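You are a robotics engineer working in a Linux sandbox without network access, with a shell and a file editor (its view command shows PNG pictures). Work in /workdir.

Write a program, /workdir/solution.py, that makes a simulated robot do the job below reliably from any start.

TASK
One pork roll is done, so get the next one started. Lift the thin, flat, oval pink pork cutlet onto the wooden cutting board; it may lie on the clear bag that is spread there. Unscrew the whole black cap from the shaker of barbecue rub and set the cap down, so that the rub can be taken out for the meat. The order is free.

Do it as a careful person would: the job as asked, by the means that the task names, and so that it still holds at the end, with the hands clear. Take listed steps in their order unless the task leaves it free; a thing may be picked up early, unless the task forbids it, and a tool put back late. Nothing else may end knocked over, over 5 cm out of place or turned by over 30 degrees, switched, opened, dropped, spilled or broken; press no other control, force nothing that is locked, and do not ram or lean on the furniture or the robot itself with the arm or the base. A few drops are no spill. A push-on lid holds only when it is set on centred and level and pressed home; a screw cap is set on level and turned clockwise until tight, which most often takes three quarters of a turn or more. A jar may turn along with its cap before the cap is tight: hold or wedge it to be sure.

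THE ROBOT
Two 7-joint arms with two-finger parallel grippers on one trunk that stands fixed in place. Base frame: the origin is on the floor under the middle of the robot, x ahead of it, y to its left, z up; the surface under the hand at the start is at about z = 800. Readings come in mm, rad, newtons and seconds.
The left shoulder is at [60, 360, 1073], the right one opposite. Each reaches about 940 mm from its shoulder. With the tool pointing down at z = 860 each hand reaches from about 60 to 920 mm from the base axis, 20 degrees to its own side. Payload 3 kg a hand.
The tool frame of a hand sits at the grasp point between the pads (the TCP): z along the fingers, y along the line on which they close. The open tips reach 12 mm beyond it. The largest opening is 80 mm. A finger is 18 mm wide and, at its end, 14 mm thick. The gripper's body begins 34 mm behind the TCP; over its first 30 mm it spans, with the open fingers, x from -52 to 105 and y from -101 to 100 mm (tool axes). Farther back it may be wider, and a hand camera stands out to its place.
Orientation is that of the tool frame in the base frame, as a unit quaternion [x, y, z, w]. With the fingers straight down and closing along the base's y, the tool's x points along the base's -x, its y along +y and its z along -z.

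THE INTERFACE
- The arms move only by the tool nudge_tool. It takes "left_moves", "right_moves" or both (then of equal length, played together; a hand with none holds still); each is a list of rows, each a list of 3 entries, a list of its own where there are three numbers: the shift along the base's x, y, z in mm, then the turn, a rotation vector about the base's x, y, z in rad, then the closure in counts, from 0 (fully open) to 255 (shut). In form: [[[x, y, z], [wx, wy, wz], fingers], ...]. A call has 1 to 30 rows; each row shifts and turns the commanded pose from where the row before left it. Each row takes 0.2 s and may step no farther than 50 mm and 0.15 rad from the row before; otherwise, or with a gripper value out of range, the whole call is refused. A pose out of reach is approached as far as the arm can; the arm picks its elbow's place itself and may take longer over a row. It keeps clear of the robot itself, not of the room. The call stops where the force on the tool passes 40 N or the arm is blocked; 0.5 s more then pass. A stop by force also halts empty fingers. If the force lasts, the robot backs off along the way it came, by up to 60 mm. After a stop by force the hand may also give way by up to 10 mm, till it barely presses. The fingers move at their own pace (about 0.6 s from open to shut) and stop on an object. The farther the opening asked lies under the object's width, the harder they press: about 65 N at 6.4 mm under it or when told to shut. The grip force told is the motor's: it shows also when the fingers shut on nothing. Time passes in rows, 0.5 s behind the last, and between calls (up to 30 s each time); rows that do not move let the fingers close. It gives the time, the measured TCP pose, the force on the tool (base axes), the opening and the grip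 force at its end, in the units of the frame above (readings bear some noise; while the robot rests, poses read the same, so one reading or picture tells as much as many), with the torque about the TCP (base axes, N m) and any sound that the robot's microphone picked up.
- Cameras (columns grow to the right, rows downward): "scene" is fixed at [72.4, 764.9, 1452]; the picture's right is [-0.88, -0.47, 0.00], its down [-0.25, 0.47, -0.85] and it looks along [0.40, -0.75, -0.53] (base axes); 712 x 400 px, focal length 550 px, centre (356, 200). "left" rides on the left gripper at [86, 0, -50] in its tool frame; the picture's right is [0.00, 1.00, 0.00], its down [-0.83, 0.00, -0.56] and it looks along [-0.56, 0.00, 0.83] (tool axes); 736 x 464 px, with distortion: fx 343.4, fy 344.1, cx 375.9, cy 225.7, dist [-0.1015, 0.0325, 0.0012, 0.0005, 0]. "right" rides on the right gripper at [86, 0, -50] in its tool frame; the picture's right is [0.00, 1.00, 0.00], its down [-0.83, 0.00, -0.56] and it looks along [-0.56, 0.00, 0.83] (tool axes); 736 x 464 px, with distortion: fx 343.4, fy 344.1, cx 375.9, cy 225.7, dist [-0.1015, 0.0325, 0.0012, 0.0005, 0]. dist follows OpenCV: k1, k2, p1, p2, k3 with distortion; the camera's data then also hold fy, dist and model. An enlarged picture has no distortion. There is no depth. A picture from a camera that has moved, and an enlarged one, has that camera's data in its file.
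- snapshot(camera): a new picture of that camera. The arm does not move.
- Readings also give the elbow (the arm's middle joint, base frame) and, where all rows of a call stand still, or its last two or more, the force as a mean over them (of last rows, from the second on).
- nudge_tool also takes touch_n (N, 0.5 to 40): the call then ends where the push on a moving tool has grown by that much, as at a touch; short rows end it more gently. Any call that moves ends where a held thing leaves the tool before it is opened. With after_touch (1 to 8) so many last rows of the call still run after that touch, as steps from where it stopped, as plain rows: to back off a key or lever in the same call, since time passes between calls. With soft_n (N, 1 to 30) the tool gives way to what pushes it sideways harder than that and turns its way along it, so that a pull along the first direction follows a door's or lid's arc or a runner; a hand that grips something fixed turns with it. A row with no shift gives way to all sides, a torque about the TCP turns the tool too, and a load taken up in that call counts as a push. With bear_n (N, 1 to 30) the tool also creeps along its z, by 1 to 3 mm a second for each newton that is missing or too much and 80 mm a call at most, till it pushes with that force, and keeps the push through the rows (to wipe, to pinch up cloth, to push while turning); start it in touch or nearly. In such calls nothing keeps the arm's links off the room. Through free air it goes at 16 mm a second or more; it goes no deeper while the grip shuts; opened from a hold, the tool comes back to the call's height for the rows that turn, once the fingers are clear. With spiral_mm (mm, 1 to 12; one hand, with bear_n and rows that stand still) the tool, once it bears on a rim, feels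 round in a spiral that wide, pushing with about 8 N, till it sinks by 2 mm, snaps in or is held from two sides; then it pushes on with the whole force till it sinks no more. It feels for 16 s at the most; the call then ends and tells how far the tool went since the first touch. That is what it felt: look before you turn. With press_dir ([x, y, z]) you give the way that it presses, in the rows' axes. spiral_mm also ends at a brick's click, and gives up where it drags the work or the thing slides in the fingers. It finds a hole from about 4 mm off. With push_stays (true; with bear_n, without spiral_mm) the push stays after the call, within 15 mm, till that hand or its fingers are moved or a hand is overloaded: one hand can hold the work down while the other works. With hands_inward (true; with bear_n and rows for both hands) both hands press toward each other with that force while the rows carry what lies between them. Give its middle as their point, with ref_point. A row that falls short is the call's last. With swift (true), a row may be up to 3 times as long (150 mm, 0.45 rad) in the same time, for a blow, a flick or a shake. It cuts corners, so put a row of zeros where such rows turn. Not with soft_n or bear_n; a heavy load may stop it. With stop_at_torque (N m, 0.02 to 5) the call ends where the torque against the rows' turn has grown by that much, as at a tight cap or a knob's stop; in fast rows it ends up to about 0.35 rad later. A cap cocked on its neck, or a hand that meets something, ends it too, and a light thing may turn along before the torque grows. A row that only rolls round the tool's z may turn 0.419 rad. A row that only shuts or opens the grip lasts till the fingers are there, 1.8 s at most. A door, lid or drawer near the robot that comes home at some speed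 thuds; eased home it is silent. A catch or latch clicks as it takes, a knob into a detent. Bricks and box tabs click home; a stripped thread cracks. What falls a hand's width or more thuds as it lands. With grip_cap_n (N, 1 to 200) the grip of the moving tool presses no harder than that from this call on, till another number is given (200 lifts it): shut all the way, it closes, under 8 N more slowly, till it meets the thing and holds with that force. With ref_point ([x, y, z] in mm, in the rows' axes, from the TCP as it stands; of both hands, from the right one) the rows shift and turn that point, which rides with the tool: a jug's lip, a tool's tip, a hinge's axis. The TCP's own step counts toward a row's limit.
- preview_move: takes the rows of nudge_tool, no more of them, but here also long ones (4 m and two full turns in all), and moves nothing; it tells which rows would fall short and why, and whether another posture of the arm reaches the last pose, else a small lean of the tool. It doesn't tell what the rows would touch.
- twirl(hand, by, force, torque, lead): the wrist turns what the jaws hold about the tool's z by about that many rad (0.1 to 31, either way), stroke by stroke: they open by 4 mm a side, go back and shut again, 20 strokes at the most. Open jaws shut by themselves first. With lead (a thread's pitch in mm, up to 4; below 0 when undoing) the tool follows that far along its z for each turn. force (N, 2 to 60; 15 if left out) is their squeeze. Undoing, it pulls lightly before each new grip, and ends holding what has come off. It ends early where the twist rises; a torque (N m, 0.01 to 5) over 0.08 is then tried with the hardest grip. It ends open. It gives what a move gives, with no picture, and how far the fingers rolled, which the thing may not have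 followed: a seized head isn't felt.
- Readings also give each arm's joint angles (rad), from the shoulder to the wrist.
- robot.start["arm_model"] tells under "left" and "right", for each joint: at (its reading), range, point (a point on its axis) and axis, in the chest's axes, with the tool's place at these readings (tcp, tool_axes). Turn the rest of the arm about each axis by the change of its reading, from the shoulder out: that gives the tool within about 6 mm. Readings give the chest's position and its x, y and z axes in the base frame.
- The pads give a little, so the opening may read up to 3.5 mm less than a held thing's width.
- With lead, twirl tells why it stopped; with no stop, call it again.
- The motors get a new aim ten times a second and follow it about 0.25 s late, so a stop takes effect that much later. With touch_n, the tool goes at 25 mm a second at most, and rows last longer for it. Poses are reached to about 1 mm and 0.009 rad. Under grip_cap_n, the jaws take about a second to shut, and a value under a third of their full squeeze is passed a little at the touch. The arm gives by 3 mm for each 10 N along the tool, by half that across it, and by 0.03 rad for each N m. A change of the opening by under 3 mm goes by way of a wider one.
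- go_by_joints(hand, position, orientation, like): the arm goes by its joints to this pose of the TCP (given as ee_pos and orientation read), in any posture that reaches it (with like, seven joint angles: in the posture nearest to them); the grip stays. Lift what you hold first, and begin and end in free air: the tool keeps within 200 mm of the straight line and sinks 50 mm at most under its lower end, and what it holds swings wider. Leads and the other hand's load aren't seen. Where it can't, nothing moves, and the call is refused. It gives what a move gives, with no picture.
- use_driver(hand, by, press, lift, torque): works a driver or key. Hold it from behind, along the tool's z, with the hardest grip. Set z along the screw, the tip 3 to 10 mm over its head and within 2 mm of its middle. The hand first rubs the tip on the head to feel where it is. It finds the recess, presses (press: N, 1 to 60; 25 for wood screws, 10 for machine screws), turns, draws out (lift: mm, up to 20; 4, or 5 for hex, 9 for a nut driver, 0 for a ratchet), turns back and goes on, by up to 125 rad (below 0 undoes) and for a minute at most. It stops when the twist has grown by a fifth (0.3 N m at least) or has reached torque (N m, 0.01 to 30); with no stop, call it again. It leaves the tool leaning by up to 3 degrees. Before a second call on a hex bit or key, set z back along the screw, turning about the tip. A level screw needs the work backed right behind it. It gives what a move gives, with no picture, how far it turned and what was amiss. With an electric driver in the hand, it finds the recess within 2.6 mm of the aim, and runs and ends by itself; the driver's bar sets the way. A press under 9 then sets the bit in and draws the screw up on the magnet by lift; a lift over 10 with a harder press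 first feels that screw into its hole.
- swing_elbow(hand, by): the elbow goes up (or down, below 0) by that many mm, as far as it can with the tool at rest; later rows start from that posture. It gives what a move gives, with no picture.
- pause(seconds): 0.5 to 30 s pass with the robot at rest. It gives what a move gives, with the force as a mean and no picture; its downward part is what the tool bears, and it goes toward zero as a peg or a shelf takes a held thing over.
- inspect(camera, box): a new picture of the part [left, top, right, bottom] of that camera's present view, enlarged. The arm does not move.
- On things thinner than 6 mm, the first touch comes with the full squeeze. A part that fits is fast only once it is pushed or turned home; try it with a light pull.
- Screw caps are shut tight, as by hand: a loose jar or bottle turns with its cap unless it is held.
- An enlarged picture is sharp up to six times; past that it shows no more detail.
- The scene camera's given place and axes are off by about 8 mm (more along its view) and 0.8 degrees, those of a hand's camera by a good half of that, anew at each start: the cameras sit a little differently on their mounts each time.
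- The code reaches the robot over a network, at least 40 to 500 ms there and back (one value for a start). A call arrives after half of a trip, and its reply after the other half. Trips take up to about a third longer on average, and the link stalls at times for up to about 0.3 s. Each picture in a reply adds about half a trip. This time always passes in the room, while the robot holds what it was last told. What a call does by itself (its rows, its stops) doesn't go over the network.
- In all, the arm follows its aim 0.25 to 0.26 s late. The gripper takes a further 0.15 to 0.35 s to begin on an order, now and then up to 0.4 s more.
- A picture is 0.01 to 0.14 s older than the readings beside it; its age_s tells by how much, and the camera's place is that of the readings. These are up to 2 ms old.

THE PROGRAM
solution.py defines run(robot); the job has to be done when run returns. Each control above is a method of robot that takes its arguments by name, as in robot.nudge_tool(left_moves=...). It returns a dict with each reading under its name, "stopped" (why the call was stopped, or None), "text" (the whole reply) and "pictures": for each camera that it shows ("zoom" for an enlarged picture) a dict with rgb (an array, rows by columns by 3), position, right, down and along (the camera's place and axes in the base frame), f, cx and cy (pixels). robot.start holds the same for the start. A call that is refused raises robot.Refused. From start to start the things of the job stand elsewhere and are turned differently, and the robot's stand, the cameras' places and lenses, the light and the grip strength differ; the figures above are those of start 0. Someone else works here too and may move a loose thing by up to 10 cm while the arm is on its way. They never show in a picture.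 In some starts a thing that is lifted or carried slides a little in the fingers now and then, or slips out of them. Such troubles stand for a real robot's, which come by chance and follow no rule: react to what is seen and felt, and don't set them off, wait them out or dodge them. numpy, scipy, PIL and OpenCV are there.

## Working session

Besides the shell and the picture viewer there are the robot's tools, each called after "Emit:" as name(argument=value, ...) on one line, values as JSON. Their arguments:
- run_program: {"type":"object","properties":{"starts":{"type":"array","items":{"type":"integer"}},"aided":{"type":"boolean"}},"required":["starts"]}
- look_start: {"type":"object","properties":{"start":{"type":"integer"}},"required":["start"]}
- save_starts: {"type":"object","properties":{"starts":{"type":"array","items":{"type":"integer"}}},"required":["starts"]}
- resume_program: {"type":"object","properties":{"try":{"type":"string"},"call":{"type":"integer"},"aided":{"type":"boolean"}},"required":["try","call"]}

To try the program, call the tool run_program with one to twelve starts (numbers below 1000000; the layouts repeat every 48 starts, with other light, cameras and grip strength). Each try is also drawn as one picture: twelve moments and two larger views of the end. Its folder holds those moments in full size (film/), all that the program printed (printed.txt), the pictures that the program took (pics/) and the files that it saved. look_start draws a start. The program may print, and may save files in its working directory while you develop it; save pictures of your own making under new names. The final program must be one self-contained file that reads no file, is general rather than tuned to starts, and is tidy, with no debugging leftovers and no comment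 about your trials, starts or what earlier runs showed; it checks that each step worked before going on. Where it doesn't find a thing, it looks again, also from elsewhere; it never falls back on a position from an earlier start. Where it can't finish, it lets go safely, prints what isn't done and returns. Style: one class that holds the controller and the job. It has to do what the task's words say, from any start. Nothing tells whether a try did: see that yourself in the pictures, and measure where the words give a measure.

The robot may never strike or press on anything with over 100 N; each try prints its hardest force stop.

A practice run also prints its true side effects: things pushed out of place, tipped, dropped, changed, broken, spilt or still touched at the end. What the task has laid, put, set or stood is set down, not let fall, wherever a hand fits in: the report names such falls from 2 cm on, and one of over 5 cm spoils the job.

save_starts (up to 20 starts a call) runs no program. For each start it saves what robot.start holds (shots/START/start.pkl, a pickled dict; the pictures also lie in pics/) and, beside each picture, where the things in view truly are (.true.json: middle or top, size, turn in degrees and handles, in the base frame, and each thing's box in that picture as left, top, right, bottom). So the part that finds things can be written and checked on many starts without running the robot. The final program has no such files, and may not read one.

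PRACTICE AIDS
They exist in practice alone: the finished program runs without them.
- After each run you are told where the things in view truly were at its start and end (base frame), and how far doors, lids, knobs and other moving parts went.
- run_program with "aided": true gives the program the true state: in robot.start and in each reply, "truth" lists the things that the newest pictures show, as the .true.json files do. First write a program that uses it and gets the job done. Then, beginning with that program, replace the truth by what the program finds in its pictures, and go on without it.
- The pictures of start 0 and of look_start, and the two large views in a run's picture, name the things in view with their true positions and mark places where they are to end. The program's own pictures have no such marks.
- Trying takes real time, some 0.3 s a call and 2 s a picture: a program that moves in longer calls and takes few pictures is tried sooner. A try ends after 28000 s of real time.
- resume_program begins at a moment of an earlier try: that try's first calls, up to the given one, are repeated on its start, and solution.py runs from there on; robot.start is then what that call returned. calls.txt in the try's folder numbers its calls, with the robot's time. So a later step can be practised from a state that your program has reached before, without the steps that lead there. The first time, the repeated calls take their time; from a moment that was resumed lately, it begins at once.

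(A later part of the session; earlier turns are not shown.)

```bash
cd /workdir; sed -n '/plan_hold/,$p' runs/015_start17/trace.txt | cut -c1-190; echo; grep -n -B3 "TRUTH barbecue rub" runs/015_start{9,6,12}/trace.txt | cut -c1-220 | sed 's/runs.015_start//' | head -60
```

```text
> plan_hold
< plan_hold ['left', 1.75, [0.05, -0.07, 0.03, 2.54, 1.7, 1.32, 0.67]]
> hold_shaker
40 64.7 nudge right [399.1, -518.4, 1222.4] [-0.   0.1] w 79.9 g 0.1 F [0.5, -0.2, 0.2] Mz -0.03 mg 0.81  
41 68.0 go_by left [508.9, 146.5, 1049.4] [-260.   83.] w 79.7 g 0.2 F [-0.1, -0.6, 0.6] Mz 0.01 mg 0.49  
42 71.9 nudge right [537.6, -5.7, 1047.8] [10.2 -0.2] w 79.9 g 0.0 F [0.5, -0.3, -0.1] Mz 0.01 mg 1.11  
43 snap right
   fit_cap -> [538.8, -6.5]
44 77.7 nudge right [534.4, -2.9, 1050.5] [-170.     0.1] w 79.9 g 0.0 F [0.5, -0.6, 0.0] Mz 0.04 mg 1.02  
45 snap right
   fit_cap -> [534.5, 3.8]
46 81.1 nudge right [535.2, -3.8, 1050.4] [-260.    -0.1] w 79.9 g 0.1 F [1.2, 0.0, -0.2] Mz -0.01 mg 1.11  
47 snap right
   fit_cap -> [541.8, 0.5]
48 82.5 nudge left [524.5, 69.9, 967.8] [-260.2   83. ] w 79.7 g 0.1 F [-0.8, 0.9, 1.2] Mz -0.02 mg 0.61  
49 snap right
   fit_cap -> [541.8, 0.5]
50 84.0 nudge left [527.3, 46.7, 883.6] [-259.7   83. ] w 79.7 g 0.0 F [-0.7, 0.1, 0.5] Mz 0.0 mg 0.7  
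51 snap right
   fit_cap -> [541.8, 0.8]
52 85.8 nudge left [528.6, 45.5, 857.8] [-260.2   83.1] w 79.7 g 0.1 F [0.1, -0.3, 0.9] Mz 0.01 mg 0.74 {'touch_n': 6} 
53 snap right
   fit_cap -> [541.8, 0.8]
   TRUTH barbecue rub shaker [537.0, -2.0, 865.0] -> [488.0, -24.0, 865.0] 149.0 0 None
   TRUTH black sifter cap [537.0, -2.0, 925.0] -> [488.0, -24.0, 925.0] 149.0 0 None
54 89.5 nudge left [530.7, 34.4, 857.6] [ 4.5 82.8] w 79.7 g 0.1 F [0.0, 0.6, 0.2] Mz 0.0 mg 0.23 {'touch_n': 6} 
55 90.5 nudge left [529.2, 34.5, 857.8] [ 3.9 83. ] w 79.7 g 0.0 F [-0.7, 0.3, 0.2] Mz 0.03 mg 0.22 {'touch_n': 6} 
56 snap right
   fit_cap -> None
< hold_shaker None
> release_shaker
57 91.4 nudge left [529.4, 34.4, 857.9] [ 4.  82.9] w 79.7 g 0.0 F [0.09, -0.06, 0.22] Mz -0.01 mg 0.22  
58 92.4 nudge left [529.8, 34.4, 857.8] [ 4.  82.8] w 79.7 g 0.1 F [-0.4, -0.2, -1.4] Mz -0.07 mg 0.2  
59 93.4 nudge left [530.6, 35.3, 858.9] [ 3.9 82.7] w 79.7 g 0.1 F [0.1, 0.1, 0.1] Mz -0.01 mg 0.19  
> let_go
60 94.9 nudge right [534.9, -3.6, 1050.3] [-260.    -0.1] w 79.9 g 0.0 F [0.2, -0.04, -0.01] Mz -0.03 mg 1.11  
61 99.0 nudge right [401.5, -520.2, 1218.2] [0.  0.2] w 79.9 g 0.0 F [0.5, 0.7, 0.3] Mz 0.0 mg 0.79  
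> release_shaker
62 99.8 nudge left [530.5, 35.4, 858.9] [ 3.9 82.7] w 79.7 g 0.0 F [-0.04, -0.01, -0.1] Mz -0.01 mg 0.2  
63 100.6 nudge left [531.2, 35.8, 858.9] [ 4.  82.7] w 79.7 g 0.0 F [0.4, 0.3, 0.2] Mz 0.02 mg 0.18  
64 101.6 nudge left [531.1, 35.9, 859.0] [ 4.  82.7] w 79.7 g 0.1 F [-0.1, -0.1, 0.2] Mz 0.02 mg 0.18  
< let_go None

9/trace.txt-98-61 109.1 nudge right [260.8, -89.6, 935.9] [-265.9    0.2] w 53.5 g 63.8 F [1.2, 0.9, 0.0] Mz -0.04 mg 0.14  
9/trace.txt-99-62 110.6 nudge right [260.5, -90.1, 936.1] [-266.     0.1] w 53.5 g 64.3 F [-0.63, -1.58, -4.81] Mz -0.06 mg 0.14  
9/trace.txt-100-63 111.7 nudge right [261.3, -89.1, 935.7] [-266.     0.3] w 53.5 g 63.9 F [-1.5, -3.2, -0.2] Mz 0.08 mg 0.15  
9/trace.txt:101:   TRUTH barbecue rub shaker [262.0, -87.0, 866.0] -> [261.0, -88.0, 867.0] 46.0 3 None
--
9/trace.txt-103-64 112.7 nudge right [261.4, -88.9, 934.8] [-266.     0.1] w 69.9 g 0.1 F [-0.86, -0.95, 0.4] Mz 0.02 mg 0.15  
9/trace.txt-104-65 114.2 nudge right [261.8, -88.7, 935.0] [30.7  0.2] w 69.9 g 0.1 F [0.1, -0.5, -0.2] Mz 0.03 mg 0.16  
9/trace.txt-105-66 116.4 nudge right [261.9, -89.3, 935.1] [30.9  0.2] w 54.4 g 68.4 F [0.49, -0.98, 0.33] Mz -0.05 mg 0.16 {'grip_cap_n': 200} 
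9/trace.txt:106:   TRUTH barbecue rub shaker [261.0, -88.0, 867.0] -> [262.0, -89.0, 866.0] 46.0 3 None
--
9/trace.txt-120-76 129.9 nudge right [261.9, -88.3, 936.7] [-266.4    0. ] w 70.3 g 0.1 F [-0.9, 0.05, -0.3] Mz -0.03 mg 0.15  
9/trace.txt-121-77 131.4 nudge right [262.0, -88.1, 936.1] [30.5 -0.1] w 70.3 g 0.1 F [0.0, 0.3, 0.2] Mz 0.01 mg 0.16  
9/trace.txt-122-78 133.2 nudge right [262.2, -89.5, 935.8] [30.9 -0.1] w 54.8 g 68.0 F [1.05, -1.8, 0.78] Mz 0.03 mg 0.15 {'grip_cap_n': 200} 
9/trace.txt:123:   TRUTH barbecue rub shaker [260.0, -89.0, 867.0] -> [262.0, -89.0, 867.0] 46.0 3 None
--
9/trace.txt-152-< set_cap_down None
9/trace.txt-153-95 161.2 nudge right [402.4, -520.6, 1222.6] [ 0.  -0.3] w 79.9 g 0.1 F [0.2, 0.7, -0.6] Mz 0.04 mg 0.8  
9/trace.txt-154-> release_shaker
9/trace.txt:155:   TRUTH barbecue rub shaker [261.0, -89.0, 867.0] -> [276.0, -88.0, 868.0] 29.0 6 None
9/trace.txt-156-96 162.5 nudge left [262.1, -87.5, 858.7] [62.4 83.4] w 79.9 g 0.0 F [-0.6, -0.21, 0.89] Mz 0.0 mg 0.59  
9/trace.txt:157:   TRUTH barbecue rub shaker [276.0, -88.0, 868.0] -> [279.0, -81.0, 865.0] 43.0 0 None
--
6/trace.txt-89-56 92.4 nudge right [314.2, 52.4, 859.3] [-62.4  82.6] w 80.2 g 0.1 F [0.0, 0.4, 0.2] Mz -0.01 mg 0.63 {'touch_n': 6} 
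6/trace.txt-90-57 snap left
6/trace.txt-91-   fit_cap -> [313.0, 56.2]
6/trace.txt:92:   TRUTH barbecue rub shaker [312.0, 53.0, 865.0] -> [314.0, 54.0, 866.0] -5.0 0 None
--
6/trace.txt-106-65 104.3 nudge left [315.2, 53.2, 936.7] [-31.2   0.1] w 54.5 g 51.7 F [-2.2, -0.5, -0.1] Mz 0.02 mg 0.33  
6/trace.txt-107-66 105.5 nudge left [315.4, 53.2, 936.7] [-31.1   0.1] w 69.4 g 0.0 F [-0.84, -0.46, -0.09] Mz 0.03 mg 0.33  
6/trace.txt-108-67 106.8 nudge left [315.9, 54.0, 936.5] [-94.5  -0.3] w 69.4 g 0.0 F [-0.1, 0.0, 0.8] Mz -0.01 mg 0.33  
6/trace.txt:109:   TRUTH barbecue rub shaker [313.0, 53.0, 866.0] -> [315.0, 54.0, 866.0] -5.0 0 None
--
6/trace.txt-112-   TRUTH black sifter cap [316.0, 53.0, 926.0] -> [315.0, 54.0, 927.0] 121.0 0 None
6/trace.txt-113-70 111.5 nudge left [314.6, 54.2, 937.8] [-31.1   0. ] w 54.1 g 51.9 F [-3.17, -0.39, -2.48] Mz -0.02 mg 0.33  
6/trace.txt-114-71 112.2 nudge left [315.1, 53.4, 936.9] [-31.2  -0.1] w 54.1 g 51.9 F [-4.8, -0.8, 2.8] Mz -0.04 mg 0.33  
6/trace.txt:115:   TRUTH barbecue rub shaker [315.0, 53.0, 866.0] -> [313.0, 54.0, 866.0] -5.0 0 None
6/trace.txt-116-72 114.5 nudge left [313.7, 53.6, 937.1] [-31.1   0. ] w 70.0 g 0.0 F [-0.67, 0.59, -0.03] Mz 0.0 mg 0.33  
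6/trace.txt-117-73 116.0 nudge left [316.0, 54.1, 935.7] [-94.5  -0.1] w 70.0 g 0.1 F [0.1, 1.1, 0.3] Mz -0.01 mg 0.32  
6/trace.txt:118:   TRUTH barbecue rub shaker [313.0, 54.0, 866.0] -> [315.0, 53.0, 866.0] -5.0 1 None
--
6/trace.txt-121-76 120.4 nudge left [315.0, 53.7, 937.1] [-31.1   0.2] w 53.9 g 51.4 F [-4.59, 1.05, -1.89] Mz -0.03 mg 0.33  
6/trace.txt-122-77 121.4 nudge left [315.5, 53.7, 937.7] [-31.1   0.4] w 53.9 g 51.2 F [-2.5, 0.6, -0.4] Mz -0.03 mg 0.33 {'touch_n': 6} ose now lies on the row's line, as far along as the tool got
6/trace.txt-123-78 122.2 nudge left [316.2, 52.6, 937.5] [-31.1   0.4] w 53.9 g 52.3 F [-1.9, 1.3, 1.0] Mz -0.05 mg 0.34  
6/trace.txt:124:   TRUTH barbecue rub shaker [317.0, 52.0, 867.0] -> [315.0, 53.0, 867.0] -6.0 1 None
--
6/trace.txt-129-   TRUTH black sifter cap [316.0, 54.0, 929.0] -> [317.0, 53.0, 930.0] -114.0 0 None
6/trace.txt-130-83 129.7 nudge left [316.7, 53.5, 938.6] [-31.2   0.1] w 54.6 g 51.7 F [-1.48, 1.59, -4.62] Mz -0.03 mg 0.33  
6/trace.txt-131-84 130.5 nudge left [316.2, 53.6, 938.0] [-31.2   0. ] w 54.6 g 51.6 F [-1.7, 3.1, -2.1] Mz -0.02 mg 0.33  
6/trace.txt:132:   TRUTH barbecue rub shaker [316.0, 53.0, 868.0] -> [315.0, 54.0, 867.0] -6.0 0 None
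--
6/trace.txt-156-< set_cap_down None
6/trace.txt-157-99 153.3 nudge left [401.0, 518.8, 1220.7] [-0.1  0. ] w 79.9 g 0.0 F [0.2, -0.5, 0.0] Mz -0.01 mg 0.8  
6/trace.txt-158-> release_shaker
6/trace.txt:159:   TRUTH barbecue rub shaker [315.0, 54.0, 867.0] -> [315.0, 53.0, 865.0] -6.0 0 None
--
12/trace.txt-93-60 128.3 nudge left [314.7, 226.5, 857.5] [77.3 83. ] w 79.4 g 0.0 F [-0.5, -0.3, -0.6] Mz 0.03 mg 0.32 {'touch_n': 6} 
12/trace.txt-94-61 snap right
12/trace.txt-95-   fit_cap -> [310.0, 222.5]
12/trace.txt:96:   TRUTH barbecue rub shaker [316.0, 224.0, 865.0] -> [314.0, 224.0, 866.0] 8.0 0 None
```

```bash
cd /workdir && for s in 1 6 9 12 17 19 22 24 26 27; do echo "== $s"; grep -E "^< (plan|pinch)|beyond|find_(cutlet|board|shaker|loose)" runs/015_start$s/trace.txt | sed "s/'score': //;s/'place': //;s/find_//" | tr -d '\n' | tr -s ' ' | cut -c1-1100; echo; done
```

```text
== 1
 board -> {0.47, 'middle': [840.0, 480.0], 'yaw': -0.07} shaker -> [220.0, 168.0] cutlet -> {1.0, [401.4, 398.8], 'axis': 1.57}< plan_carry ['left', [680.0, 408.0], 4.71, 886.0] shaker -> None cutlet -> {1.0, [397.4, 399.7], 'axis': 1.57} cutlet -> {1.0, [397.2, 400.6], 'axis': 1.57} beyond 3443.9966< pinch True cutlet -> {0.97, [684.4, 407.4], 'axis': 1.44} shaker -> [220.0, 168.0]< plan_hold ['left', 0.44, [0.16, 0.17, -0.13, 2.19, 0.56, 2.15, 0.37]]< plan_set_down [[331.1, -21.4], 0.44] loose_cap -> [326.0, -30.0]

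== 6
 board -> {0.49, 'middle': [888.0, 136.0], 'yaw': -0.03} shaker -> [312.0, 52.0] cutlet -> {1.0, [452.4, 43.8], 'axis': 1.56}< plan_carry ['left', [734.0, 170.0], 3.83, 886.0] shaker -> [312.0, 52.0] cutlet -> {1.0, [453.5, 51.9], 'axis': 1.58} cutlet -> {1.0, [453.3, 51.4], 'axis': 1.57} beyond 1943.9979< pinch True cutlet -> {1.0, [736.4, 167.8], 'axis': 1.43} shaker -> [312.0, 48.0]< plan_hold ['right', -1.09, [-0.19, -0.05, 0.38, 2.51, 1.28, 1.66, 0.64]]< plan_set_down [[393.9, 193.2], -1.09] loose_cap -> [394.0, 198.0]

== 9
 board -> {0.44, 'middle': [836.0, -8.0], 'yaw': -0.03} shaker -> [252.0, -92.0] cutlet -> {1.0, [399.9, -94.3], 'axis': 1.58}< plan_carry ['right', [678.0, -84.0], 2.28, 886.0] shaker -> [252.0, -92.0] cutlet -> {1.0, [397.7, -103.9], 'axis': 1.58} cutlet -> {0.99, [397.4, -102.8], 'axis': 1.58} beyond 3351.9963< pinch True cutlet -> {0.99, [679.0, -86.2], 'axis': 1.8} shaker -> [252.0, -92.0]< plan_hold ['left', 1.09, [0.2, -0.17, 0.16, 2.65, 1.42, 1.57, 0.65]]< plan_set_down [[342.0, -227.6], 1.61] loose_cap -> [340.0, -240.0]

== 12
 board -> {0.5, 'middle': [832.0, 392.0], 'yaw': 0.0} shaker -> [312.0, 236.0] cutlet -> {1.0, [390.4, 297.9], 'axis': 1.59}< plan_carry ['left', [676.0, 358.0], 3.86, 886.0] shaker -> [320.0, 232.0] cutlet -> {1.0, [404.2, 306.9], 'axis': 1.59} cutlet -> {1.0, [405.4, 307.6], 'axis': 1.58} beyond 1383.9985< pinch True cutlet -> {1.0, [669.0, 360.5], 'axis': 1.33} shaker -> [312.0, 236.0]< plan_hold ['left', 1.35, [-0.19, -0.09, -0.46, 2.53, 0.75, 1.95, 0.49]]< plan_set_down [[379.1, 112.2], 1.88] loose_cap -> [376.0, 102.0]

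== 17
 board -> {0.49, 'middle': [936.0, 280.0], 'yaw': -0.03} shaker -> [536.0, 0.0] cutlet -> {1.0, [496.7, 196.4], 'axis': 1.58}< plan_carry ['left', [780.0, 312.0], 4.72, 886.0] shaker -> [532.0, 0.0] cutlet -> {1.0, [496.5, 199.9], 'axis': 1.57} cutlet -> {1.0, [496.5, 201.5], 'axis': 1.57} beyond 1207.9988< pinch True cutlet -> {0.98, [779.9, 311.6], 'axis': 1.54} shaker -> [536.0, -4.0]< plan_hold ['left', 1.75, [0.05, -0.07, 0.03, 2.54, 1.7, 1.32, 0.67]]

== 19
 board -> {0.52, 'middle': [836.0, 384.0], 'yaw': -0.03} shaker -> [460.0, 160.0] cutlet -> {1.0, [396.0, 300.6], 'axis': 1.57}< plan_carry ['left', [676.0, 358.0], 4.71, 886.0] shaker -> [464.0, 164.0] cutlet -> {1.0, [402.9, 304.7], 'axis': 1.56} cutlet -> {1.0, [403.1, 305.4], 'axis': 1.57} beyond 2407.9976< pinch True cutlet -> {0.97, [692.6, 358.6], 'axis': 1.21} shaker -> [460.0, 160.0]< plan_hold ['left', 1.61, [-0.16, -0.07, -0.26, 2.54, 1.19, 1.69, 0.63]]< plan_set_down [[617.4, 119.3], 2.66] loose_cap -> [624.0, 116.0]

== 22
 board -> {0.39, 'middle': [888.0, 36.0], 'yaw': -0.03} shaker -> [284.0, -144.0] cutlet -> {1.0, [455.4, -41.8], 'axis': 1.57}< plan_carry ['left', [734.0, 62.0], 4.72, 886.0] shaker -> [276.0, -148.0] cutlet -> {1.0, [448.0, -52.2], 'axis': 1.56} cutlet -> {1.0, [447.4, -51.6], 'axis': 1.57} beyond 2739.9973< pinch True cutlet -> {0.96, [736.7, 59.9], 'axis': 1.49} shaker -> [284.0, -144.0]< plan_hold ['left', 0.44, [0.35, 0.57, 0.22, 1.66, 1.01, 1.9, 0.83]]< plan_set_down [[386.8, -335.2], 0.44] loose_cap -> [392.0, -340.0]

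== 24
 board -> {0.6, 'middle': [840.0, 288.0], 'yaw': -0.03} shaker -> [380.0, -220.0] cutlet -> {1.0, [399.3, 202.9], 'axis': 1.58}< plan_carry ['left', [682.0, 318.0], 4.72, 886.0] shaker -> [388.0, -220.0] cutlet -> {1.0, [402.4, 204.4], 'axis': 1.57} cutlet -> {1.0, [403.1, 204.7], 'axis': 1.56} beyond 3091.997< pinch True cutlet -> {0.97, [679.9, 318.3], 'axis': 1.7} shaker -> [380.0, -220.0]< plan_hold ['left', 1.61, [0.32, -0.14, 0.41, 2.59, 2.17, 1.05, 0.58]]< plan_set_down [[382.4, -347.5], 1.61] loose_cap -> [378.0, -354.0]

== 26
 board -> {0.52, 'middle': [888.0, 236.0], 'yaw': -0.03} shaker -> [496.0, 32.0] cutlet -> {1.0, [446.1, 153.8], 'axis': 1.58}< plan_carry ['left', [730.0, 268.0], 4.72, 886.0] shaker -> [496.0, 40.0] cutlet -> {1.0, [444.7, 157.0], 'axis': 1.57} cutlet -> {1.0, [445.1, 156.7], 'axis': 1.58} beyond 4083.9956< pinch True cutlet -> {0.98, [732.0, 268.0], 'axis': 1.58} shaker -> [500.0, 32.0]< plan_hold ['left', 1.61, [0.0, -0.05, -0.06, 2.52, 1.49, 1.48, 0.67]]< plan_set_down [[682.0, -9.2], 1.09] loose_cap -> [676.0, -14.0]

== 27
 board -> {0.4, 'middle': [840.0, 588.0], 'yaw': -0.03} shaker -> [284.0, 116.0] cutlet -> {1.0, [401.4, 498.5], 'axis': 1.57}< plan_carry ['left', [680.0, 512.0], 4.71, 886.0] shaker -> [284.0, 100.0]< plan_carry ['left', [680.0, 512.0], 4.71, 886.0] shaker -> [284.0, 100.0] cutlet -> {1.0, [399.5, 497.2], 'axis': 1.58} cutlet -> {1.0, [399.4, 497.8], 'axis': 1.58} beyond 4019.996< pinch True cutlet -> {0.97, [678.0, 511.1], 'axis': 1.58} shaker -> [284.0, 116.0]< plan_hold ['left', 1.09, [-0.02, -0.11, -0.22, 2.56, 0.9, 1.88, 0.54]]< plan_set_down [[347.9, 3.5], 2.14] loose_cap -> [350.0, -8.0]
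```

```bash
cd /workdir && sed -n '/plan_hold/,$p' runs/015_start9/trace.txt | grep -v "snap\|black sifter" | cut -c1-150 | sed -n '1,42p;68,100p'; echo; sed -n '/plan_hold/,/< plan_set/p' runs/015_start6/trace.txt | grep -v "snap\|black sifter" | cut -c1-150
```

```text
> plan_hold
< plan_hold ['left', 1.09, [0.2, -0.17, 0.16, 2.65, 1.42, 1.57, 0.65]]
> hold_shaker
40 72.9 nudge right [401.6, -519.8, 1221.6] [-0.5  0.5] w 79.4 g 0.0 F [0.0, 0.4, -0.1] Mz -0.03 mg 0.81  
41 76.7 go_by left [322.4, 44.3, 1049.6] [62.5 83. ] w 79.9 g 0.1 F [0.9, -0.1, -0.4] Mz 0.03 mg 0.38  
42 79.8 nudge right [249.2, -89.9, 1050.1] [-27.7  -0.2] w 79.4 g 0.1 F [-0.2, 0.3, 0.0] Mz -0.02 mg 0.31  
   fit_cap -> [263.8, -85.5]
44 86.5 nudge right [253.9, -93.9, 1050.1] [-207.3    0.1] w 79.4 g 0.0 F [0.1, -0.6, -0.8] Mz -0.03 mg 0.28  
   fit_cap -> [259.8, -93.0]
46 90.1 nudge right [252.2, -93.0, 1049.8] [62.4  0.1] w 79.4 g 0.0 F [0.3, 0.2, -0.1] Mz 0.01 mg 0.29  
   fit_cap -> [258.5, -87.2]
48 91.7 nudge left [293.9, -24.6, 967.1] [62.3 83.3] w 79.9 g 0.0 F [-0.9, 0.5, -0.2] Mz 0.05 mg 0.43  
   fit_cap -> [258.0, -87.0]
50 93.4 nudge left [286.1, -45.7, 883.8] [62.4 82.8] w 79.9 g 0.0 F [-0.6, -0.5, -0.4] Mz -0.02 mg 0.52  
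   fit_cap -> [258.0, -87.0]
52 95.5 nudge left [282.8, -47.6, 858.7] [62.8 82.8] w 79.9 g 0.0 F [-0.6, 0.7, 0.1] Mz 0.0 mg 0.55 {'touch_n': 6} 
   fit_cap -> [258.0, -87.2]
54 98.2 nudge left [262.3, -87.1, 857.5] [62.4 83.2] w 79.9 g 0.2 F [1.4, -0.3, 0.3] Mz 0.03 mg 0.59 {'touch_n': 6} 
   fit_cap -> [258.0, -86.8]
56 100.4 nudge left [262.5, -87.1, 857.6] [62.3 83.1] w 52.9 g 67.7 F [-0.12, 0.06, 0.07] Mz 0.02 mg 0.59 {'grip_cap_n': 200} 
   fit_cap -> [258.8, -87.0]
< hold_shaker [262.0, -89.0]
> plan_set_down
< plan_set_down [[342.0, -227.6], 1.61]
> unscrew
58 102.7 nudge right [262.0, -89.4, 983.1] [30.9  0.3] w 79.4 g 0.1 F [-0.4, -1.1, -0.7] Mz -0.02 mg 0.21  
59 105.3 nudge right [261.7, -89.6, 934.3] [31.   0.3] w 79.4 g 0.1 F [-0.5, -0.3, -0.8] Mz 0.03 mg 0.16 {'touch_n': 8} 
60 107.1 nudge right [261.6, -89.4, 934.5] [31.  0.] w 54.3 g 67.7 F [-0.11, 0.2, 0.36] Mz 0.0 mg 0.15 {'grip_cap_n': 200} 
61 109.1 nudge right [260.8, -89.6, 935.9] [-265.9    0.2] w 53.5 g 63.8 F [1.2, 0.9, 0.0] Mz -0.04 mg 0.14  
62 110.6 nudge right [260.5, -90.1, 936.1] [-266.     0.1] w 53.5 g 64.3 F [-0.63, -1.58, -4.81] Mz -0.06 mg 0.14  
63 111.7 nudge right [261.3, -89.1, 935.7] [-266.     0.3] w 53.5 g 63.9 F [-1.5, -3.2, -0.2] Mz 0.08 mg 0.15  
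   TRUTH barbecue rub shaker [262.0, -87.0, 866.0] -> [261.0, -88.0, 867.0] 46.0 3 None
64 112.7 nudge right [261.4, -88.9, 934.8] [-266.     0.1] w 69.9 g 0.1 F [-0.86, -0.95, 0.4] Mz 0.02 mg 0.15  
65 114.2 nudge right [261.8, -88.7, 935.0] [30.7  0.2] w 69.9 g 0.1 F [0.1, -0.5, -0.2] Mz 0.03 mg 0.16  
66 116.4 nudge right [261.9, -89.3, 935.1] [30.9  0.2] w 54.4 g 68.4 F [0.49, -0.98, 0.33] Mz -0.05 mg 0.16 {'grip_cap_n': 200} 
   TRUTH barbecue rub shaker [261.0, -88.0, 867.0] -> [262.0, -89.0, 866.0] 46.0 3 None
67 117.9 nudge right [261.4, -88.7, 936.0] [-265.8    0.3] w 54.4 g 67.5 F [-4.1, -2.4, 3.5] Mz 0.01 mg 0.14  
68 119.4 nudge right [261.0, -89.1, 936.3] [-266.2    0.3] w 54.4 g 67.3 F [-0.96, 0.55, -6.2] Mz -0.03 mg 0.14  
69 120.2 nudge right [261.1, -89.0, 936.1] [-266.2    0.5] w 54.4 g 67.6 F [-5.2, -2.8, 3.6] Mz -0.1 mg 0.14  
70 121.5 nudge right [261.5, -89.0, 935.1] [-266.2    0.1] w 69.9 g 0.0 F [-0.69, -0.32, 0.56] Mz -0.01 mg 0.15  
71 123.0 nudge right [261.3, -88.7, 935.9] [30.3  0.1] w 69.9 g 0.0 F [-0.4, 0.6, -0.5] Mz 0.01 mg 0.16  
72 124.8 nudge right [262.3, -88.9, 936.1] [30.9  0.2] w 54.3 g 68.0 F [0.63, -2.27, 0.47] Mz 0.02 mg 0.16 {'grip_cap_n': 200} 
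< set_cap_down None
95 161.2 nudge right [402.4, -520.6, 1222.6] [ 0.  -0.3] w 79.9 g 0.1 F [0.2, 0.7, -0.6] Mz 0.04 mg 0.8  
> release_shaker
   TRUTH barbecue rub shaker [261.0, -89.0, 867.0] -> [276.0, -88.0, 868.0] 29.0 6 None
96 162.5 nudge left [262.1, -87.5, 858.7] [62.4 83.4] w 79.9 g 0.0 F [-0.6, -0.21, 0.89] Mz 0.0 mg 0.59  
   TRUTH barbecue rub shaker [276.0, -88.0, 868.0] -> [279.0, -81.0, 865.0] 43.0 0 None
97 164.0 nudge left [282.8, -48.2, 866.0] [62.4 83.3] w 79.9 g 0.0 F [-0.4, -1.3, 0.3] Mz 0.01 mg 0.54  
98 166.1 nudge left [314.2, 16.3, 1050.5] [62.5 83.3] w 79.9 g 0.1 F [-0.5, -0.3, -0.2] Mz 0.0 mg 0.39  
99 169.6 go_by left [399.9, 519.7, 1219.7] [-0.2  0.1] w 79.9 g 0.0 F [-0.1, 0.8, -0.5] Mz -0.01 mg 0.82  
< release_shaker None

> plan_hold
< plan_hold ['right', -1.09, [-0.19, -0.05, 0.38, 2.51, 1.28, 1.66, 0.64]]
> hold_shaker
42 67.5 nudge left [402.8, 519.7, 1217.4] [-0.1  0. ] w 79.8 g 0.0 F [-0.4, -0.3, 0.4] Mz 0.01 mg 0.8  
43 70.6 go_by right [382.8, -87.7, 1050.3] [-62.5  83. ] w 80.2 g 0.1 F [0.1, -0.9, 0.4] Mz 0.02 mg 0.53  
44 75.4 nudge left [312.5, 47.5, 1050.5] [-152.6    0.1] w 79.8 g 0.2 F [-0.9, 0.2, -0.6] Mz 0.0 mg 0.48  
   fit_cap -> [314.2, 52.5]
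46 81.9 nudge left [312.2, 47.4, 1051.4] [27.7 -0. ] w 79.8 g 0.1 F [-0.1, 0.8, 0.1] Mz 0.0 mg 0.48  
   fit_cap -> [309.5, 54.8]
48 85.2 nudge left [313.0, 47.1, 1050.6] [-62.8  -0.1] w 79.8 g 0.1 F [0.0, 0.0, 0.4] Mz 0.0 mg 0.48  
   fit_cap -> [312.8, 56.0]
50 86.6 nudge right [346.6, -10.0, 969.1] [-62.2  83.3] w 80.2 g 0.0 F [-0.1, -1.2, -0.1] Mz -0.06 mg 0.51  
   fit_cap -> [313.0, 56.5]
52 88.1 nudge right [333.2, 9.8, 881.7] [-62.8  83.1] w 80.2 g 0.1 F [-0.9, 0.0, 0.5] Mz 0.01 mg 0.58  
   fit_cap -> [313.0, 56.2]
54 89.8 nudge right [334.0, 9.6, 857.7] [-62.9  83. ] w 80.2 g 0.0 F [0.2, -0.2, 0.0] Mz 0.01 mg 0.61 {'touch_n': 6} 
   fit_cap -> [313.0, 56.5]
56 92.4 nudge right [314.2, 52.4, 859.3] [-62.4  82.6] w 80.2 g 0.1 F [0.0, 0.4, 0.2] Mz -0.01 mg 0.63 {'touch_n': 6} 
   fit_cap -> [313.0, 56.2]
   TRUTH barbecue rub shaker [312.0, 53.0, 865.0] -> [314.0, 54.0, 866.0] -5.0 0 None
58 94.3 nudge right [314.2, 52.4, 859.4] [-62.4  82.6] w 53.2 g 51.4 F [-0.1, 0.12, 0.13] Mz -0.01 mg 0.63 {'grip_cap_n': 200} 
   fit_cap -> [314.8, 57.0]
< hold_shaker [313.9, 54.6]
> plan_set_down
< plan_set_down [[393.9, 193.2], -1.09]
```

```bash
cd /workdir && sed -n '68,82p;108,122p' runs/015_start9/calls.txt | cut -c1-170
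```

```text
68 119.4 s nudge_tool
69 120.2 s nudge_tool
70 121.5 s nudge_tool
71 123.0 s nudge_tool
72 124.8 s nudge_tool
73 126.3 s nudge_tool
74 127.8 s nudge_tool
75 128.6 s nudge_tool
76 129.9 s nudge_tool
77 131.4 s nudge_tool
78 133.2 s nudge_tool
79 134.6 s nudge_tool
80 136.1 s nudge_tool
81 136.9 s nudge_tool
82 138.7 s nudge_tool
```

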